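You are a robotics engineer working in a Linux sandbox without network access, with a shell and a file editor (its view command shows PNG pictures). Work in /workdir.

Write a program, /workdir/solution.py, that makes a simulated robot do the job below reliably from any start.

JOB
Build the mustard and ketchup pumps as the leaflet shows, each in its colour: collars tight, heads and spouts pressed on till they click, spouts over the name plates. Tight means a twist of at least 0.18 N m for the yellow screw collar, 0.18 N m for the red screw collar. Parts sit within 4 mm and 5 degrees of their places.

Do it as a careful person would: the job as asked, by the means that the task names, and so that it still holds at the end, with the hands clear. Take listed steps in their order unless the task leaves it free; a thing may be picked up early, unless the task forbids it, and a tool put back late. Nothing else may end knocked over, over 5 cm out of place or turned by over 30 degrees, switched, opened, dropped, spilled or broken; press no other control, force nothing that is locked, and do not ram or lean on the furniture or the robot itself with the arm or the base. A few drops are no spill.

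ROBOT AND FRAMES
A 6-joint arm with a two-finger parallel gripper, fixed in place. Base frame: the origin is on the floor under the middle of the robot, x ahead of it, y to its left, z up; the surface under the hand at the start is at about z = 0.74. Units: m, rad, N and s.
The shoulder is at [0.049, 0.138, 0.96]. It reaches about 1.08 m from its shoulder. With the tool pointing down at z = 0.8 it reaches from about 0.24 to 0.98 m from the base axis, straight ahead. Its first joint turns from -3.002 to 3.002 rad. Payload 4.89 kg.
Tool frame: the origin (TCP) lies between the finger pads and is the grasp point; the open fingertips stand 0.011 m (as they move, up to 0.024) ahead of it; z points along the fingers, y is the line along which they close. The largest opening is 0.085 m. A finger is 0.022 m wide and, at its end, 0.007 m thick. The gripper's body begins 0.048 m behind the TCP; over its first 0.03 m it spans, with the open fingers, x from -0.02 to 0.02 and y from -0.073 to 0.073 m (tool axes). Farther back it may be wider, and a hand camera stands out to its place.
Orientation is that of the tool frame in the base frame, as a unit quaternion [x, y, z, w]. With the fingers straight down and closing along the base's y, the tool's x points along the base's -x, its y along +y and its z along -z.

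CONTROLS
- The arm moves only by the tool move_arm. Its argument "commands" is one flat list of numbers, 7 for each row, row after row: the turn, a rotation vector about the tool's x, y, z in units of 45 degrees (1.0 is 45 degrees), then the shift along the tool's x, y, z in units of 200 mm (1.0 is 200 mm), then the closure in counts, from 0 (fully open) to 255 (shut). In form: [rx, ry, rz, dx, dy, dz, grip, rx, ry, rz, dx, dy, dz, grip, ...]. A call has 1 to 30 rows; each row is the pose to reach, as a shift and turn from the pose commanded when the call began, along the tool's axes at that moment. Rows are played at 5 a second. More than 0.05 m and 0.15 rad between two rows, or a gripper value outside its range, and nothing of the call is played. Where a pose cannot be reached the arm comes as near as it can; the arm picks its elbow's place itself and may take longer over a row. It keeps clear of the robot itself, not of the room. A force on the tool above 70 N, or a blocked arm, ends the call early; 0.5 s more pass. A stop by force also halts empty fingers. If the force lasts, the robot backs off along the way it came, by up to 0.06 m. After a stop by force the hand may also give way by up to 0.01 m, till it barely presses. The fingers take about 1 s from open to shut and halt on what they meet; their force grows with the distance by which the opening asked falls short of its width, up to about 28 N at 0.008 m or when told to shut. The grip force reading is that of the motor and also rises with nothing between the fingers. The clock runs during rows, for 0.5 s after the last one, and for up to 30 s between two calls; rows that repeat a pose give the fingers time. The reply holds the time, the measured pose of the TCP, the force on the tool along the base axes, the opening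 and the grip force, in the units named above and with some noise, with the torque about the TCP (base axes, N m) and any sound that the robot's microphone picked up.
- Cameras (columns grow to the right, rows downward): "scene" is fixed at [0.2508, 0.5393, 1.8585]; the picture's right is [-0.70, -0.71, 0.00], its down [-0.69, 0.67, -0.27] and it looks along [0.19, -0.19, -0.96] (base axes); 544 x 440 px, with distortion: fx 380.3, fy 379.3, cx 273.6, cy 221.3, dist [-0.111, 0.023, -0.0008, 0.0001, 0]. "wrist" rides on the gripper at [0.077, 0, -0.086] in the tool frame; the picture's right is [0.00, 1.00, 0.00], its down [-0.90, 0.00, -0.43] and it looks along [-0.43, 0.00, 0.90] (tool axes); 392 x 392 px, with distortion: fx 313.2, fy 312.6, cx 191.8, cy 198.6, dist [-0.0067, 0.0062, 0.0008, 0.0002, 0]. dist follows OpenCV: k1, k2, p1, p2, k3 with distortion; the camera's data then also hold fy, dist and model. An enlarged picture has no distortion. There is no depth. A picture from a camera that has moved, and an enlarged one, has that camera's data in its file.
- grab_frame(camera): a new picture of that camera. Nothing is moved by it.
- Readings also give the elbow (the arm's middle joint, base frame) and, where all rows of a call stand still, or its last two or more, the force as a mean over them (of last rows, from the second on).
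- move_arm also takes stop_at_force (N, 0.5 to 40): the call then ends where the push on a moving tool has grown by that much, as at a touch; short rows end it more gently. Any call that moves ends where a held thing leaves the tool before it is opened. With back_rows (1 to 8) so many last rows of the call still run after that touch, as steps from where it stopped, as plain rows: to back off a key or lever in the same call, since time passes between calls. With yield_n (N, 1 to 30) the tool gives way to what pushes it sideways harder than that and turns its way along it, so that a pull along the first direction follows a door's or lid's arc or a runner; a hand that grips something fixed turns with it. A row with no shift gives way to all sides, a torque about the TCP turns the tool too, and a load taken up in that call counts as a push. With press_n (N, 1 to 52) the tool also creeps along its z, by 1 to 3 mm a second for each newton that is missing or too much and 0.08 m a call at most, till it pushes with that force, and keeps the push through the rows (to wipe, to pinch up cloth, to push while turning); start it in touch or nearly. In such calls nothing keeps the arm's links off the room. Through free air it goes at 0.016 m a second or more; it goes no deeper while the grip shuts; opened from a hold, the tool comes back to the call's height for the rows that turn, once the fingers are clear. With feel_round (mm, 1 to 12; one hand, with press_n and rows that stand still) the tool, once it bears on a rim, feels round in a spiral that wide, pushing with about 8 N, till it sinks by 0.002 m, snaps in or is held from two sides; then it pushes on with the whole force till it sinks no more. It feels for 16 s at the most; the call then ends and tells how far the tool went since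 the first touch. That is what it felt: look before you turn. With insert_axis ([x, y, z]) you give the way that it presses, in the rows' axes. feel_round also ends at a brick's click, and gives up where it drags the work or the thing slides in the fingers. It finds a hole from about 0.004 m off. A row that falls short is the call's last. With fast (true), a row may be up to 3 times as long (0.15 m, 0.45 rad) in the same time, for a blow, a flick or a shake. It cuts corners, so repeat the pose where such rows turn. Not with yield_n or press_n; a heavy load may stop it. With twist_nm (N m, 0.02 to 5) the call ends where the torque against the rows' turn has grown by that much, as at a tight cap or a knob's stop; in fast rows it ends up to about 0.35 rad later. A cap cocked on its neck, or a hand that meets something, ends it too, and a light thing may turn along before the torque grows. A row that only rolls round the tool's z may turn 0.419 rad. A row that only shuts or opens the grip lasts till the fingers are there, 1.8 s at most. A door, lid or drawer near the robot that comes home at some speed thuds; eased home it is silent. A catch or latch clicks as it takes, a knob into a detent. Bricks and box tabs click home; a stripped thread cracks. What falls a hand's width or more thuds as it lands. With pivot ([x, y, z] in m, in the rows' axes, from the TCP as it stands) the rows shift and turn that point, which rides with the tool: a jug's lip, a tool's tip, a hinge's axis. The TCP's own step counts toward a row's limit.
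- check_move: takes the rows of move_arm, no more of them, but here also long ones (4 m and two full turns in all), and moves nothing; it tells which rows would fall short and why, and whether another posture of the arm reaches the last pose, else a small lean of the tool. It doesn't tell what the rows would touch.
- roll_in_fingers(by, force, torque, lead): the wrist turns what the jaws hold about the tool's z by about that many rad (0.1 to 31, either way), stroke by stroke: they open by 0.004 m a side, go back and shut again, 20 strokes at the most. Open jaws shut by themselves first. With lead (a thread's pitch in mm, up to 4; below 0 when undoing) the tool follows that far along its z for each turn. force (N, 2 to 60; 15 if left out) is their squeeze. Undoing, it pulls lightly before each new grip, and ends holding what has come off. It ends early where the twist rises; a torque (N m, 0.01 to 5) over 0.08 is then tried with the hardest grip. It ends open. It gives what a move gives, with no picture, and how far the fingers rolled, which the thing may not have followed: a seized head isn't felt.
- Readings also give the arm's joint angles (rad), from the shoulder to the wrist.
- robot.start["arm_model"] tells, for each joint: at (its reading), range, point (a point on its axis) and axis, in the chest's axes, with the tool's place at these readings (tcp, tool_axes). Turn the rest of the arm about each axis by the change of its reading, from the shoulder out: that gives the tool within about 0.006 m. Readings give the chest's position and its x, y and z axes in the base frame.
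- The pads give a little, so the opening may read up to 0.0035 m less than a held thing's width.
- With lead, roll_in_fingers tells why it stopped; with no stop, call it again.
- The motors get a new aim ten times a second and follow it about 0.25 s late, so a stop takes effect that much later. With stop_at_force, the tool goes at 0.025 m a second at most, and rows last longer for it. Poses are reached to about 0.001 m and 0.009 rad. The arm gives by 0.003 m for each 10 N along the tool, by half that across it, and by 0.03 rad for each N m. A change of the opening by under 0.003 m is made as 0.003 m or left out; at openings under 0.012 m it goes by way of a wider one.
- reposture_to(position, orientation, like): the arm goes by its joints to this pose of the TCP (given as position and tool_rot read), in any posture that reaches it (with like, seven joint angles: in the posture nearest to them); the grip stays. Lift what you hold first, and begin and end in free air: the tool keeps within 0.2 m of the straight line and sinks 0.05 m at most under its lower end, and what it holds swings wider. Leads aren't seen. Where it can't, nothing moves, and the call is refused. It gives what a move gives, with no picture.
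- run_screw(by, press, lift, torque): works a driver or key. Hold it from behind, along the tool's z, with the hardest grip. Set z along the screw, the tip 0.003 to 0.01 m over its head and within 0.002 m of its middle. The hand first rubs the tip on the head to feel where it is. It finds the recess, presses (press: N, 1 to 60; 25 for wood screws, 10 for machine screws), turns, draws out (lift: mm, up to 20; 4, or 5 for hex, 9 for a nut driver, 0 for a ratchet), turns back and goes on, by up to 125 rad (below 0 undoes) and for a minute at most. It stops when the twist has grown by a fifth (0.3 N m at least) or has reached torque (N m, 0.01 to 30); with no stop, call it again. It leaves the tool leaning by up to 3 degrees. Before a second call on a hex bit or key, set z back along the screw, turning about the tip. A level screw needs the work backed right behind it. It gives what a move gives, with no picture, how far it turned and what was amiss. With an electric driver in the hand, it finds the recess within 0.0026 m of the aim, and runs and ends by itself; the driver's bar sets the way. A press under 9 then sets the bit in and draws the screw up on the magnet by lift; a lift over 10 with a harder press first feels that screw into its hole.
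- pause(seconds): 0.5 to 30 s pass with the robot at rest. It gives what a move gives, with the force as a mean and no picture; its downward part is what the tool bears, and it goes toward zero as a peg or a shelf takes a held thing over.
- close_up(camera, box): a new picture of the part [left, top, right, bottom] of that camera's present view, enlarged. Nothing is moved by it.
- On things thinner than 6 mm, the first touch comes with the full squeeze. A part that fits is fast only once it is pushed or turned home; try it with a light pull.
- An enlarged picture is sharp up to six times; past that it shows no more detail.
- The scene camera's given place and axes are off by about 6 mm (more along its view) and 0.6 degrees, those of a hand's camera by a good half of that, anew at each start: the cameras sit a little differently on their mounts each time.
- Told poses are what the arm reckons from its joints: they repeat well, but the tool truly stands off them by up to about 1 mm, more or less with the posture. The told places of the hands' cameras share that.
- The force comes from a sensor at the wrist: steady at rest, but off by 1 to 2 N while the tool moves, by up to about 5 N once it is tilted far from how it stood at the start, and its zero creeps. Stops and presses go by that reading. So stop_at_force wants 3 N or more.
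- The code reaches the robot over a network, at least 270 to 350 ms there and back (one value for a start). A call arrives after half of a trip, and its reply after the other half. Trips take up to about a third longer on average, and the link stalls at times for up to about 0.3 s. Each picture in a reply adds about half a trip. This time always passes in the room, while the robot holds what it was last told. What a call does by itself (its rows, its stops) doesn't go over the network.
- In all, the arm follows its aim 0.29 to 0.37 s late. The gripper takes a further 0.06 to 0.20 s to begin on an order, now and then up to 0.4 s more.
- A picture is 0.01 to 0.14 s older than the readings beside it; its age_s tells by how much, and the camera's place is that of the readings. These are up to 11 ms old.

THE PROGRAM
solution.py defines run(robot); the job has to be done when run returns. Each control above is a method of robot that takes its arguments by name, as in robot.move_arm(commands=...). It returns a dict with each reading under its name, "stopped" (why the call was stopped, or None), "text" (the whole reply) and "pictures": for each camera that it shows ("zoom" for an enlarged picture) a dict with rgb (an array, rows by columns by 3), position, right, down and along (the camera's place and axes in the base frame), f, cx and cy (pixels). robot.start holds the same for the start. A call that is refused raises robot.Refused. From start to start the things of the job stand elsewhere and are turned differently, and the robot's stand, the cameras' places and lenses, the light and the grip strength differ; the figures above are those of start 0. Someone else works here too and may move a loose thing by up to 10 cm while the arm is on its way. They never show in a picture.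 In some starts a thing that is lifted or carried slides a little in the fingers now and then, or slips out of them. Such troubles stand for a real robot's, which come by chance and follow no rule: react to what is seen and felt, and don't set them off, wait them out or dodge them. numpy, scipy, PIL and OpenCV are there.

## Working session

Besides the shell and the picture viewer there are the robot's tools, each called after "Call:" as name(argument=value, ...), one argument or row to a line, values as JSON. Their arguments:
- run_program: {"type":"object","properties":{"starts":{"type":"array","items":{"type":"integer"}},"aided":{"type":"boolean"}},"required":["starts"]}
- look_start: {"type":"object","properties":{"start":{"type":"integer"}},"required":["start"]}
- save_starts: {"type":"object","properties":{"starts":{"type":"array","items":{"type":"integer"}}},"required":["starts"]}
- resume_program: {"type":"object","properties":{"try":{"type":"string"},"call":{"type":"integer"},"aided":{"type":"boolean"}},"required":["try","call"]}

Start 0 reads:
t: 0.0
position: [0.5325, 0.1734, 1.0183]
tool_rot: [0.0, 1.0, 0.0, 0.0]
contact_force: [0.0, 0.0, 0.0]
wrist_torque: [0.0, 0.0, 0.0]
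grip_width: 0.0853
gripper_force: 0.0
joint angles: [0.082, 0.031, 0.0, 1.862, 1.894, 1.571, 0.082]
elbow: [0.073, 0.0081, 1.3852]
chest position: [0.0001, 0.0001, 0.96]
chest axes: [[1.0, 0.0, 0.0], [0.0, 1.0, 0.0], [0.0, 0.0, 1.0]]
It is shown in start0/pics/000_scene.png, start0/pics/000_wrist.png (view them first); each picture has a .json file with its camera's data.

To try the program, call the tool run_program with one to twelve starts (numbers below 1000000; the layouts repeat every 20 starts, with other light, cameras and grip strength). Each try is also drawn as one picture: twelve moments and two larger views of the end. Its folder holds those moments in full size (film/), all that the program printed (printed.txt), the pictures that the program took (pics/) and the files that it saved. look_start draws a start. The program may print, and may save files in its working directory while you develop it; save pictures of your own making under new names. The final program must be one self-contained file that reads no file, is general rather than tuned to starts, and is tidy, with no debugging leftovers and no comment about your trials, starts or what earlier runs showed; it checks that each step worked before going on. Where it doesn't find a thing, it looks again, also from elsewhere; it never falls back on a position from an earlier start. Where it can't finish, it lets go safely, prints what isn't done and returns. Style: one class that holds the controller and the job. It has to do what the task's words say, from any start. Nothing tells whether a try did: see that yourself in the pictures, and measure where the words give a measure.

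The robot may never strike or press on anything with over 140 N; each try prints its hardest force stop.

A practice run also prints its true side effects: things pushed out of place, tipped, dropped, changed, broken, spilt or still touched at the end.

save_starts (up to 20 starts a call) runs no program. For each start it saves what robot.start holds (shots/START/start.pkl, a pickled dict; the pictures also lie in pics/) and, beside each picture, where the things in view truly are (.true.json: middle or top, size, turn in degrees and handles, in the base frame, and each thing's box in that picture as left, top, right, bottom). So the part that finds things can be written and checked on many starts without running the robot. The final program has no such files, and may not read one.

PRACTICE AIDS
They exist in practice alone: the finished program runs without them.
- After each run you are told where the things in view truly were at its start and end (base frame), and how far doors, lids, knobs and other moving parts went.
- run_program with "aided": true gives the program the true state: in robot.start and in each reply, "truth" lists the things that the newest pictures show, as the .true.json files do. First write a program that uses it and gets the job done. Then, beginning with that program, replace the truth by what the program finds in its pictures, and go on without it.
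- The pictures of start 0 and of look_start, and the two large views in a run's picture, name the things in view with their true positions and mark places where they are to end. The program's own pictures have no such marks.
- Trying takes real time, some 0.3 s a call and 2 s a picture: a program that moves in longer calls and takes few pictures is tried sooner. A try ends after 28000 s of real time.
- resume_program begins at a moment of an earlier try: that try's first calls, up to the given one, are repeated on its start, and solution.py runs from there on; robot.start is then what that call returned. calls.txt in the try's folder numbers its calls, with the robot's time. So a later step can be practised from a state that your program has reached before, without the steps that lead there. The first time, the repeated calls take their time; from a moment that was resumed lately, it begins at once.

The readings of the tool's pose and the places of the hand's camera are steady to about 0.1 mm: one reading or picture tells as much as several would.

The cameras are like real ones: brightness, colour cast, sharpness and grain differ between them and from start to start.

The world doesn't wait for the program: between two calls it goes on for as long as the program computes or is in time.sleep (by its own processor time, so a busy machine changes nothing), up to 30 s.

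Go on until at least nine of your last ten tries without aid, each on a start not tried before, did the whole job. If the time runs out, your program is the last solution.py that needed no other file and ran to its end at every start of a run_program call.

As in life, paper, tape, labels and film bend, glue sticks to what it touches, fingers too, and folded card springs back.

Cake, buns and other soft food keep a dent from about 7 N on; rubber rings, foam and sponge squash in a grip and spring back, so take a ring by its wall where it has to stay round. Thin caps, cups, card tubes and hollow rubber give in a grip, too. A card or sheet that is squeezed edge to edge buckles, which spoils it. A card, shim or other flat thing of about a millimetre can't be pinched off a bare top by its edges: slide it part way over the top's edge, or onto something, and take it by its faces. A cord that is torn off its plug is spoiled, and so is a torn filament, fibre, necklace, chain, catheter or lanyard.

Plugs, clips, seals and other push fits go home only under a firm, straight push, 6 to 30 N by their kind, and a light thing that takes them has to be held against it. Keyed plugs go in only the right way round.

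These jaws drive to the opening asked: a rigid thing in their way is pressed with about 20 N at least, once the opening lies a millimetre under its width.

```bash
cd /workdir; ls -laR . | head -50; cat start0/pics/*.json; nproc; free -g; python3 -c "import cv2, scipy, numpy; print(cv2.__version__, scipy.__version__, numpy.__version__)"
```

```text
.:
total 16
drwxr-xr-x  4 agent agent 4096 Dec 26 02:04 .
drwxr-xr-x 22 root  root  4096 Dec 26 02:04 ..
drwxr-xr-x  2 agent agent 4096 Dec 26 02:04 pics
drwxr-xr-x  3 agent agent 4096 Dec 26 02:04 start0

./pics:
total 8
drwxr-xr-x 2 agent agent 4096 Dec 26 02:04 .
drwxr-xr-x 4 agent agent 4096 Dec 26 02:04 ..

./start0:
total 12
drwxr-xr-x 3 agent agent 4096 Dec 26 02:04 .
drwxr-xr-x 4 agent agent 4096 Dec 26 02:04 ..
drwxr-xr-x 2 agent agent 4096 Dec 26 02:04 pics

./start0/pics:
total 544
drwxr-xr-x 2 agent agent   4096 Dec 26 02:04 .
drwxr-xr-x 3 agent agent   4096 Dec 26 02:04 ..
-rw-r--r-- 1 agent agent    276 Jan  1  1970 000_scene.json
-rw-r--r-- 1 agent agent 335140 Jan  1  1970 000_scene.png
-rw-r--r-- 1 agent agent    275 Jan  1  1970 000_wrist.json
-rw-r--r-- 1 agent agent 202853 Jan  1  1970 000_wrist.png
{"position": [0.2508, 0.5393, 1.8585], "right": [-0.6995, -0.7147, 0.0], "down": [-0.6885, 0.6738, -0.2681], "along": [0.1916, -0.1876, -0.9634], "f": 380.3, "cx": 273.6, "cy": 221.3, "fy": 379.3, "dist": [-0.111, 0.023, -0.0008, 0.0001, 0], "model": "radial", "age_s": 0.123}{"position": [0.4565, 0.1733, 1.1039], "right": [-0.0007, 1.0, -0.0019], "down": [0.9029, 0.0015, 0.4299], "along": [0.4299, -0.0015, -0.9029], "f": 313.2, "cx": 191.8, "cy": 198.6, "fy": 312.6, "dist": [-0.0067, 0.0062, 0.0008, 0.0002, 0], "model": "radial", "age_s": 0.119}2
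               total        used        free      shared  buff/cache   available
Mem:               3           0           3           0           0           3
Swap:              0           0           0
4.12.0 1.16.1 2.3.5
```

View /workdir/start0/pics/000_scene.png

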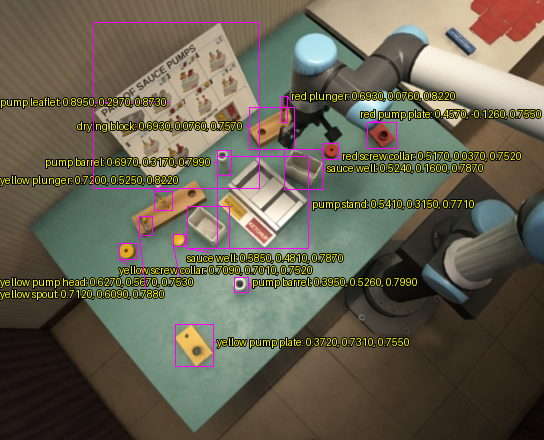

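View /workdir/start0/pics/000_wrist.png

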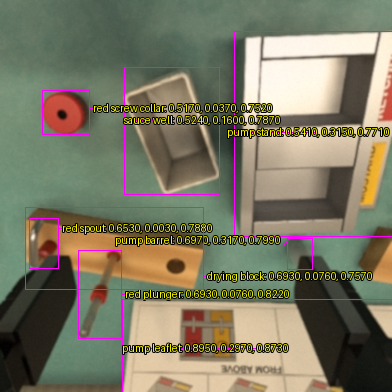

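Call:
save_starts(
  starts=[0,1,2,3,4,5,6,7,8,9,10,11,12,13,14,15,16,17,18,19],
)

```text
shots/0: start.pkl, pics/000_scene.true.json, pics/000_wrist.true.json
shots/1: start.pkl, pics/000_scene.true.json, pics/000_wrist.true.json
shots/2: start.pkl, pics/000_scene.true.json, pics/000_wrist.true.json
shots/3: start.pkl, pics/000_scene.true.json, pics/000_wrist.true.json
shots/4: start.pkl, pics/000_scene.true.json, pics/000_wrist.true.json
shots/5: start.pkl, pics/000_scene.true.json, pics/000_wrist.true.json
shots/6: start.pkl, pics/000_scene.true.json, pics/000_wrist.true.json
shots/7: start.pkl, pics/000_scene.true.json, pics/000_wrist.true.json
shots/8: start.pkl, pics/000_scene.true.json, pics/000_wrist.true.json
shots/9: start.pkl, pics/000_scene.true.json, pics/000_wrist.true.json
shots/10: start.pkl, pics/000_scene.true.json, pics/000_wrist.true.json
shots/11: start.pkl, pics/000_scene.true.json, pics/000_wrist.true.json
shots/12: start.pkl, pics/000_scene.true.json, pics/000_wrist.true.json
shots/13: start.pkl, pics/000_scene.true.json, pics/000_wrist.true.json
shots/14: start.pkl, pics/000_scene.true.json, pics/000_wrist.true.json
shots/15: start.pkl, pics/000_scene.true.json, pics/000_wrist.true.json
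shots/16: start.pkl, pics/000_scene.true.json, pics/000_wrist.true.json
shots/17: start.pkl, pics/000_scene.true.json, pics/000_wrist.true.json
shots/18: start.pkl, pics/000_scene.true.json, pics/000_wrist.true.json
shots/19: start.pkl, pics/000_scene.true.json, pics/000_wrist.true.json
```

```bash
cd /workdir; cat > solution.py <<'EOF'
import pickle
def run(robot):
    s = robot.start
    print({k:v for k,v in s.items() if k not in ('pictures',)})
    r = robot.close_up(camera="scene", box=[90,15,265,190])
    print(r['text'])
    r = robot.close_up(camera="scene", box=[150,20,240,110])
    r = robot.close_up(camera="scene", box=[95,70,185,160])
    r = robot.close_up(camera="scene", box=[170,80,260,170])
    r = robot.close_up(camera="scene", box=[130,110,220,200])
    r = robot.close_up(camera="scene", box=[110,170,210,270])
    r = robot.close_up(camera="scene", box=[210,150,320,260])
    print({k:(v if k!='pictures' else {c:{a:(b if a!='rgb' else b.shape) for a,b in p.items()} for c,p in v.items()}) for k,v in r.items()})
EOF
```

```text
(no output)
```

Call:
run_program(
  starts=[0],
  aided=true,
)

```text
start 0: the program ran to its end; ended at 4 s after 7 calls; force stops 0; side effects: none; picture: runs/002_start0/film.png
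truly, at the start (base frame, m): pump stand middle [0.541, 0.315, 0.771], turned -178.0 degrees; sauce well middle [0.585, 0.481, 0.787], turned -82.0 degrees; yellow pump plate middle [0.372, 0.731, 0.755], turned 85.0 degrees; pump barrel middle [0.395, 0.526, 0.799], turned -110.0 degrees; yellow plunger middle [0.72, 0.525, 0.822], turned -102.0 degrees; sauce well middle [0.524, 0.16, 0.787], turned -71.0 degrees; red pump plate middle [0.457, -0.126, 0.755], turned 81.0 degrees; pump barrel middle [0.697, 0.317, 0.799], turned -55.0 degrees; red plunger middle [0.693, 0.076, 0.822], turned -101.0 degrees; yellow screw collar middle [0.709, 0.701, 0.752], turned -114.0 degrees; yellow pump head middle [0.627, 0.567, 0.753], turned 128.0 degrees; yellow spout middle [0.712, 0.609, 0.788], turned -102.0 degrees; red screw collar middle [0.517, 0.037, 0.752], turned 117.0 degrees; red spout middle [0.653, 0.003, 0.788], turned -101.0 degrees; drying block middle [0.693, 0.076, 0.757], turned -101.0 degrees; pump leaflet middle [0.895, 0.297, 0.873], turned -91.0 degrees
truly, at the end (base frame, m): pump stand middle [0.541, 0.315, 0.771], turned -178.0 degrees; sauce well middle [0.585, 0.481, 0.787], turned -82.0 degrees; yellow pump plate middle [0.372, 0.731, 0.755], turned 85.0 degrees; pump barrel middle [0.395, 0.526, 0.799], turned -110.0 degrees; yellow plunger middle [0.72, 0.525, 0.822], turned -102.0 degrees; sauce well middle [0.524, 0.16, 0.787], turned -71.0 degrees; red pump plate middle [0.457, -0.126, 0.755], turned 81.0 degrees; pump barrel middle [0.697, 0.317, 0.799], turned -55.0 degrees; red plunger middle [0.693, 0.076, 0.822], turned -101.0 degrees; yellow screw collar middle [0.709, 0.701, 0.752], turned -114.0 degrees; yellow pump head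 middle [0.627, 0.567, 0.753], turned 128.0 degrees; yellow spout middle [0.712, 0.609, 0.788], turned -102.0 degrees; red screw collar middle [0.517, 0.037, 0.752], turned 117.0 degrees; red spout middle [0.653, 0.003, 0.788], turned -101.0 degrees; drying block middle [0.693, 0.076, 0.757], turned -101.0 degrees; pump leaflet middle [0.895, 0.297, 0.873], turned -91.0 degrees
, 'tilt': 0, 'foot_top_z': [0.74, 0.802]}, {'name': 'sauce well', 'centre': [0.585, 0.481, 0.787], 'size': [0.056, 0.096, 0.095], 'yaw': -82.0, 'tilt': 0, 'foot_top_z': [0.74, 0.835]}, {'name': 'yellow pump plate', 'centre': [0.372, 0.731, 0.755], 'size': [0.058, 0.098, 0.03], 'yaw': 85.0, 'tilt': 0, 'foot_top_z': [0.74, 0.77]}, {'name': 'pump barrel', 'centre': [0.395, 0.526, 0.799], 'size': [0.033, 0.033, 0.119], 'yaw': -110.0, 'tilt': 0, 'foot_top_z': [0.74, 0.859]}, {'name': 'yellow plunger', 'centre': [0.72, 0.525, 0.822], 'size': [0.017, 0.017, 0.152], 'yaw': -102.0, 'tilt': 0, 'foot_top_z': [0.746, 0.898]}, {'name': 'sauce well', 'centre': [0.524, 0.16, 0.787], 'size': [0.056, 0.096, 0.095], 'yaw': -71.0, 'tilt': 0, 'foot_top_z': [0.74, 0.835]}, {'name': 'red pump plate', 'centre': [0.457, -0.126, 0.755], 'size': [0.058, 0.098, 0.03], 'yaw': 81.0, 'tilt': 0, 'foot_top_z': [0.74, 0.77]}, {'name': 'pump barrel', 'centre': [0.697, 0.317, 0.799], 'size': [0.033, 0.033, 0.119], 'yaw': -55.0, 'tilt': 0, 'foot_top_z': [0.74, 0.859]}, {'name': 'red plunger', 'centre': [0.693, 0.076, 0.822], 'size': [0.017, 0.017, 0.152], 'yaw': -101.0, 'tilt': 0, 'foot_top_z': [0.746, 0.898]}, {'name': 'yellow screw collar', 'centre': [0.709, 0.701, 0.752], 'size': [0.044, 0.044, 0.024], 'yaw': -114.0, 'tilt': 0, 'foot_top_z': [0.74, 0.764]}, {'name': 'yellow pump head', 'centre': [0.627, 0.567, 0.753], 'size': [0.035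, 0.035, 0.026], 'yaw': 128.0, 'tilt': 0, 'foot_top_z': [0.74, 0.766]}, {'name': 'yellow spout', 'centre': [0.712, 0.609, 0.788], 'size': [0.018, 0.066, 0.076], 'yaw': -102.0, 'tilt': 2, 'foot_top_z': [0.749, 0.827]}, {'name': 'red screw collar', 'centre': [0.517, 0.037, 0.752], 'size': [0.044, 0.044, 0.024], 'yaw': 117.0, 'tilt': 0, 'foot_top_z': [0.74, 0.764]}, {'name': 'red spout', 'centre': [0.653, 0.003, 0.788], 'size': [0.018, 0.066, 0.076], 'yaw': -101.0, 'tilt': 2, 'foot_top_z': [0.749, 0.827]}, {'name': 'drying block', 'centre': [0.693, 0.076, 0.757], 'size': [0.22, 0.064, 0.034], 'yaw': -101.0, 'tilt': 0, 'foot_top_z': [0.74, 0.774]}, {'name': 'pump leaflet', 'centre': [0.895, 0.297, 0.873], 'size': [0.42, 0.193, 0.265], 'yaw': -91.0, 'tilt': 0, 'foot_top_z': [0.74, 1.005]}], 'pictures': {'zoom': {'position': array([0.2508, 0.5393, 1.8585]), 'right': array([-0.6995, -0.7147,  0.    ]), 'down': array([-0.6885,  0.6738, -0.2681]), 'along': array([ 0.1916, -0.1876, -0.9634]), 'f': 1513.6, 'cx': 306.4, 'cy': 286.4, 'age_s': 0.113, 'rgb': (442, 544, 3)}}}
```

```bash
cd /workdir; ls -R runs | head -50; head -c 5000 runs/002_start0/printed.txt; echo; cat runs/002_start0/calls.txt; cat shots/0/pics/000_scene.true.json
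```

```text
runs:
002_start0

runs/002_start0:
calls.txt
film
film.png
pics
printed.txt
solution.py

runs/002_start0/film:
00_0s.png
01_0s.png
02_0s.png
03_0s.png
04_0s.png
05_0s.png
06_4s.png
07_4s.png
08_4s.png
09_4s.png
10_4s.png
11_4s.png

runs/002_start0/pics:
000_scene.json
000_scene.png
000_wrist.json
000_wrist.png
001_zoom.json
001_zoom.png
002_zoom.json
002_zoom.png
003_zoom.json
003_zoom.png
004_zoom.json
004_zoom.png
005_zoom.json
005_zoom.png
006_zoom.json
006_zoom.png
007_zoom.json
007_zoom.png
{'stopped': None, 'text': 't: 0.0\nposition: [0.5325, 0.1734, 1.0183]\ntool_rot: [0.0, 1.0, 0.0, 0.0]\ncontact_force: [0.0, 0.0, 0.0]\nwrist_torque: [0.0, 0.0, 0.0]\ngrip_width: 0.0853\ngripper_force: 0.0\njoint angles: [0.082, 0.031, 0.0, 1.862, 1.894, 1.571, 0.082]\nelbow: [0.073, 0.0081, 1.3852]\nchest position: [0.0001, 0.0001, 0.96]\nchest axes: [[1.0, 0.0, 0.0], [0.0, 1.0, 0.0], [0.0, 0.0, 1.0]]', 't': 0.0, 'position': [0.5325, 0.1734, 1.0183], 'tool_rot': [0.0, 1.0, 0.0, 0.0], 'contact_force': [0.0, 0.0, 0.0], 'wrist_torque': [0.0, 0.0, 0.0], 'grip_width': 0.0853, 'gripper_force': 0.0, 'joint angles': [0.082, 0.031, 0.0, 1.862, 1.894, 1.571, 0.082], 'elbow': [0.073, 0.0081, 1.3852], 'chest position': [0.0001, 0.0001, 0.96], 'chest axes': [[1.0, 0.0, 0.0], [0.0, 1.0, 0.0], [0.0, 0.0, 1.0]], 'truth': [{'name': 'pump stand', 'centre': [0.541, 0.315, 0.771], 'size': [0.2, 0.179, 0.062], 'yaw': -178.0, 'tilt': 0, 'foot_top_z': [0.74, 0.802]}, {'name': 'sauce well', 'centre': [0.585, 0.481, 0.787], 'size': [0.056, 0.096, 0.095], 'yaw': -82.0, 'tilt': 0, 'foot_top_z': [0.74, 0.835]}, {'name': 'yellow pump plate', 'centre': [0.372, 0.731, 0.755], 'size': [0.058, 0.098, 0.03], 'yaw': 85.0, 'tilt': 0, 'foot_top_z': [0.74, 0.77]}, {'name': 'pump barrel', 'centre': [0.395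, 0.526, 0.799], 'size': [0.033, 0.033, 0.119], 'yaw': -110.0, 'tilt': 0, 'foot_top_z': [0.74, 0.859]}, {'name': 'yellow plunger', 'centre': [0.72, 0.525, 0.822], 'size': [0.017, 0.017, 0.152], 'yaw': -102.0, 'tilt': 0, 'foot_top_z': [0.746, 0.898]}, {'name': 'sauce well', 'centre': [0.524, 0.16, 0.787], 'size': [0.056, 0.096, 0.095], 'yaw': -71.0, 'tilt': 0, 'foot_top_z': [0.74, 0.835]}, {'name': 'red pump plate', 'centre': [0.457, -0.126, 0.755], 'size': [0.058, 0.098, 0.03], 'yaw': 81.0, 'tilt': 0, 'foot_top_z': [0.74, 0.77]}, {'name': 'pump barrel', 'centre': [0.697, 0.317, 0.799], 'size': [0.033, 0.033, 0.119], 'yaw': -55.0, 'tilt': 0, 'foot_top_z': [0.74, 0.859]}, {'name': 'red plunger', 'centre': [0.693, 0.076, 0.822], 'size': [0.017, 0.017, 0.152], 'yaw': -101.0, 'tilt': 0, 'foot_top_z': [0.746, 0.898]}, {'name': 'yellow screw collar', 'centre': [0.709, 0.701, 0.752], 'size': [0.044, 0.044, 0.024], 'yaw': -114.0, 'tilt': 0, 'foot_top_z': [0.74, 0.764]}, {'name': 'yellow pump head', 'centre': [0.627, 0.567, 0.753], 'size': [0.035, 0.035, 0.026], 'yaw': 128.0, 'tilt': 0, 'foot_top_z': [0.74, 0.766]}, {'name': 'yellow spout', 'centre': [0.712, 0.609, 0.788], 'size': [0.018, 0.066, 0.076], 'yaw': -102.0, 'tilt': 2, 'foot_top_z': [0.749, 0.827]}, {'name': 'red screw collar', 'centre': [0.517, 0.037, 0.752], 'size': [0.044, 0.044, 0.024], 'yaw': 117.0, 'tilt': 0, 'foot_top_z': [0.74, 0.764]}, {'name': 'red spout', 'centre': [0.653, 0.003, 0.788], 'size': [0.018, 0.066, 0.076], 'yaw': -101.0, 'tilt': 2, 'foot_top_z': [0.749, 0.827]}, {'name': 'drying block', 'centre': [0.693, 0.076, 0.757], 'size': [0.22, 0.064, 0.034], 'yaw': -101.0, 'tilt': 0, 'foot_top_z': [0.74, 0.774]}, {'name': 'pump leaflet', 'centre': [0.895, 0.297, 0.873], 'size': [0.42, 0.193, 0.265], 'yaw': -91.0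, 'tilt': 0, 'foot_top_z': [0.74, 1.005]}], 'arm_model': {'at': [0.08255, 0.03229, 0.0, 1.86157, 1.89351, 1.5708, 0.08203], 'range': [[-2.96706, 2.96706], [-1.65806, 1.95477], [0.0, 0.0], [0.03491, 2.86234], [-1.15192, 4.76475], [-2.96706, 2.96706], [-3.05433, 3.05433]], 'point': [[0.06, 0.0, 0.0], [0.0486, 0.1375, 0.0], [0.0486, 0.1375, 0.0], [0.0731, 0.0081, 0.4248], [0.4435, 0.0388, 0.3003], [0.4331, 0.1653, 0.3003], [0.5327, 0.1736, 0.2003]], 'axis': [[0.0, 0.0, 1.0], [-0.0825, 0.9966, 0.0], [0.0, 0.0, 0.0], [-0.0825, 0.9966, 0.0], [0.0825, -0.9966, 0.0], [-0.9966, -0.0825, 0.0004], [-0.0004, -0.0001, -1.0]], 'slides': [False, False, False, False, False, False, False], 'tcp': [0.5326, 0.1735, 0.0582], 'tool_axes': [[-1.0, -0.0006, 0.0004], [-0.0006, 1.0, -0.0001], [-0.0004, -0.0001, -1.0]]}}
2.35 times; it has an f, cx and cy of its own
{'stopped': None, 'text': '3.98 times; it has an f, cx and cy of its own', '3.98 times; it has an f, cx and cy of its own': '', 'truth': [{'name': 'pump stand', 'centre': [0.541, 0.315, 0.771], 'size': [0.2, 0.179, 0.062], 'yaw': -178.0, 'tilt': 0, 'foot_top_z': [0.74, 0.802]}, {'name': 'sauce well', 'centre': [0.585, 0.481, 0.787], 'size': [0.056, 0.096, 0.095], 'yaw': -82.0, 'tilt': 0, 'foot_top_z': [0.74, 0.835]}, {'name': 'yellow pump plate', 'centre': [0.372, 0.731, 0.755], 'size': [0.058, 0.098, 0.03], 'yaw': 85.0, 'tilt': 0, 'foot_top_z': [0.74, 0.77]}, {'name': 'pump barrel', 'centre': [0.395, 0.526, 0.799], 'size': [0.033, 0.033, 0.119], 'yaw': -110.0, 'tilt': 0, 'foot_top_z': [0.74, 0.859]}, {'name': 'yellow plunger', 'centre': [0.72, 0.525, 0.822], 'size': [0.017, 0.017, 0.152], 'yaw': -102.0, 'tilt': 0, 'foot_top_z': [0.746, 0.898]}, {'name': 'sauce well', 'centre': [0.524, 0.16, 0.787], 'size': [0.056, 0.096, 0.095], 'yaw':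 -71.0, 'tilt': 0, 'foot_top_z': [0.74, 0.835]}, {'name': 'red pump plate', 'centre': [0.457, -0.126, 0.7
1 0.2 s close_up
2 0.8 s close_up
3 1.3 s close_up
4 1.8 s close_up
5 2.3 s close_up
6 2.9 s close_up
7 3.3 s close_up
{"time_s": 0.0, "things": [{"name": "pump stand", "centre": [0.541, 0.315, 0.771], "size": [0.2, 0.179, 0.062], "yaw": -178.0, "tilt": 0, "foot_top_z": [0.74, 0.802], "box": [217, 156, 308, 248]}, {"name": "sauce well", "centre": [0.585, 0.481, 0.787], "size": [0.056, 0.096, 0.095], "yaw": -82.0, "tilt": 0, "foot_top_z": [0.74, 0.835], "box": [187, 206, 229, 248]}, {"name": "yellow pump plate", "centre": [0.372, 0.731, 0.755], "size": [0.058, 0.098, 0.03], "yaw": 85.0, "tilt": 0, "foot_top_z": [0.74, 0.77], "box": [175, 324, 213, 366]}, {"name": "pump barrel", "centre": [0.395, 0.526, 0.799], "size": [0.033, 0.033, 0.119], "yaw": -110.0, "tilt": 0, "foot_top_z": [0.74, 0.859], "box": [234, 277, 248, 292]}, {"name": "yellow plunger", "centre": [0.72, 0.525, 0.822], "size": [0.017, 0.017, 0.152], "yaw": -102.0, "tilt": 0, "foot_top_z": [0.746, 0.898], "box": [154, 191, 172, 210]}, {"name": "sauce well", "centre": [0.524, 0.16, 0.787], "size": [0.056, 0.096, 0.095], "yaw": -71.0, "tilt": 0, "foot_top_z": [0.74, 0.835], "box": [284, 149, 323, 189]}, {"name": "red pump plate", "centre": [0.457, -0.126, 0.755], "size": [0.058, 0.098, 0.03], "yaw": 81.0, "tilt": 0, "foot_top_z": [0.74, 0.77], "box": [367, 122, 396, 148]}, {"name": "pump barrel", "centre": [0.697, 0.317, 0.799], "size": [0.033, 0.033, 0.119], "yaw": -55.0, "tilt": 0, "foot_top_z": [0.74, 0.859], "box": [217, 150, 231, 175]}, {"name": "red plunger", "centre": [0.693, 0.076, 0.822], "size": [0.017, 0.017, 0.152], "yaw": -101.0, "tilt": 0, "foot_top_z": [0.746, 0.898], "box": [281, 96, 287, 122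]}, {"name": "yellow screw collar", "centre": [0.709, 0.701, 0.752], "size": [0.044, 0.044, 0.024], "yaw": -114.0, "tilt": 0, "foot_top_z": [0.74, 0.764], "box": [119, 243, 136, 259]}, {"name": "yellow pump head", "centre": [0.627, 0.567, 0.753], "size": [0.035, 0.035, 0.026], "yaw": 128.0, "tilt": 0, "foot_top_z": [0.74, 0.766], "box": [173, 234, 185, 246]}, {"name": "yellow spout", "centre": [0.712, 0.609, 0.788], "size": [0.018, 0.066, 0.076], "yaw": -102.0, "tilt": 2, "foot_top_z": [0.749, 0.827], "box": [139, 216, 152, 235]}, {"name": "red screw collar", "centre": [0.517, 0.037, 0.752], "size": [0.044, 0.044, 0.024], "yaw": 117.0, "tilt": 0, "foot_top_z": [0.74, 0.764], "box": [323, 143, 338, 159]}, {"name": "red spout", "centre": [0.653, 0.003, 0.788], "size": [0.018, 0.066, 0.076], "yaw": -101.0, "tilt": 2, "foot_top_z": [0.749, 0.827]}, {"name": "drying block", "centre": [0.693, 0.076, 0.757], "size": [0.22, 0.064, 0.034], "yaw": -101.0, "tilt": 0, "foot_top_z": [0.74, 0.774], "box": [249, 107, 294, 149]}, {"name": "pump leaflet", "centre": [0.895, 0.297, 0.873], "size": [0.42, 0.193, 0.265], "yaw": -91.0, "tilt": 0, "foot_top_z": [0.74, 1.005], "box": [93, 22, 259, 188]}]}
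```

View /workdir/runs/002_start0/film.png

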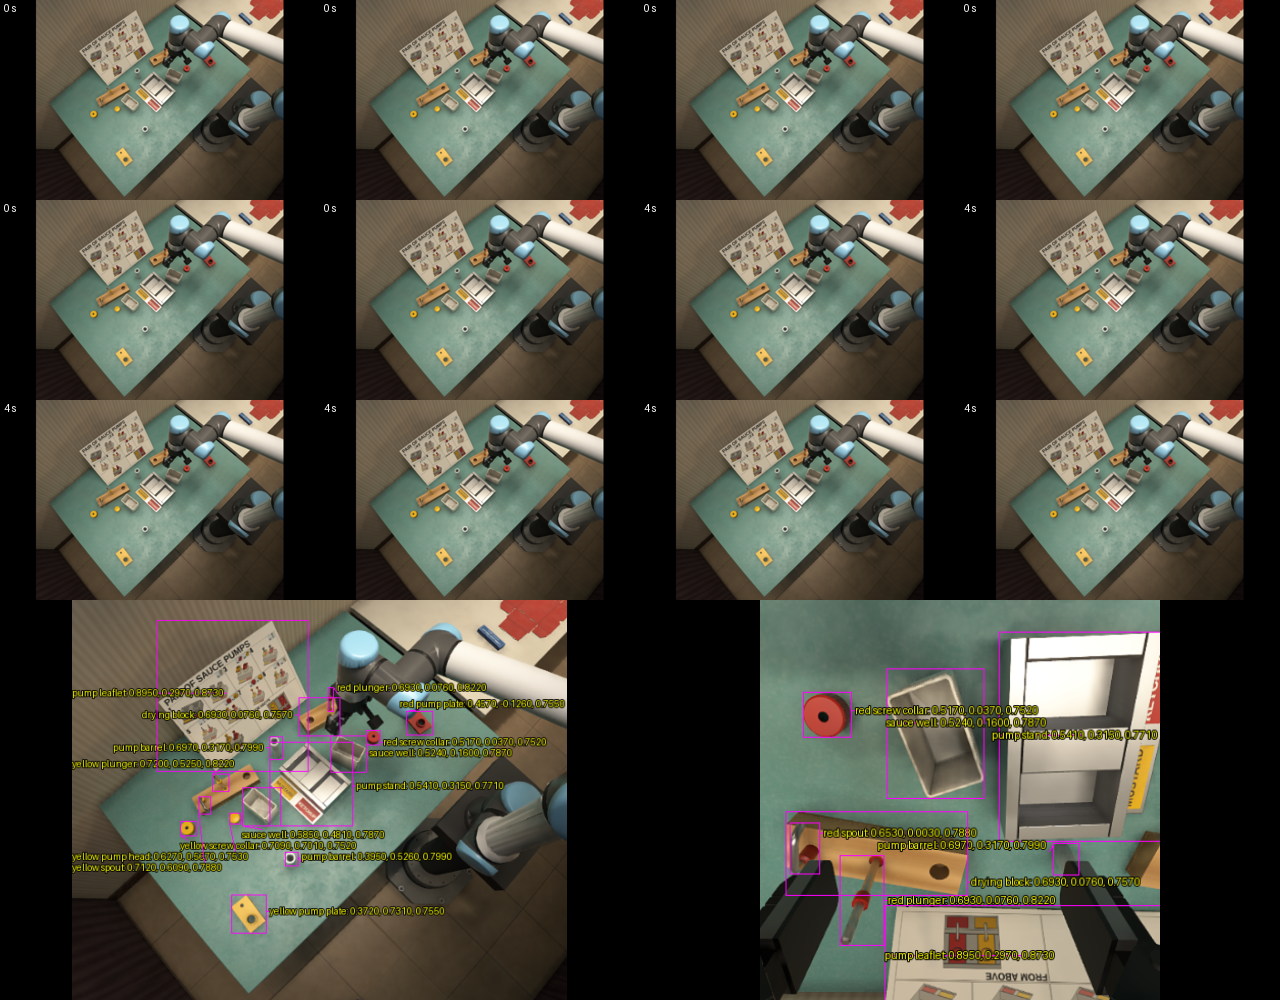

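```bash
cd /workdir; mkdir -p v; cat > mont.py <<'EOF'
import sys, cv2, numpy as np
def mont(files, out, cols=3, size=None, label=True):
    ims=[cv2.imread(f) if isinstance(f,str) else f for f in files]
    if size: ims=[cv2.resize(i,(size,int(i.shape[0]*size/i.shape[1])),interpolation=cv2.INTER_CUBIC if size>i.shape[1] else cv2.INTER_AREA) for i in ims]
    h=max(i.shape[0] for i in ims); w=max(i.shape[1] for i in ims)
    rows=(len(ims)+cols-1)//cols
    M=np.zeros((rows*h,cols*w,3),np.uint8)
    for k,i in enumerate(ims):
        M[k//cols*h:k//cols*h+i.shape[0],k%cols*w:k%cols*w+i.shape[1]]=i
        if label and isinstance(files[k],str):
            cv2.putText(M,'/'.join(files[k].split('/')[-3::2])[-28:],(k%cols*w+3,k//cols*h+12),0,0.4,(0,255,255),1)
    cv2.imwrite(out,M)
if __name__=='__main__':
    mont(sys.argv[4:],sys.argv[1],int(sys.argv[2]),int(sys.argv[3]) or None)
EOF
python3 mont.py v/a.png 3 0 runs/002_start0/pics/00[1-7]_zoom.png; python3 mont.py v/b.png 4 480 shots/{0,1,2,3,4,5,6,7,8,9,10,11}/pics/000_scene.png;  python3 mont.py v/c.png 4 480 shots/{12,13,14,15,16,17,18,19}/pics/000_scene.png
```

```text
(no output)
```

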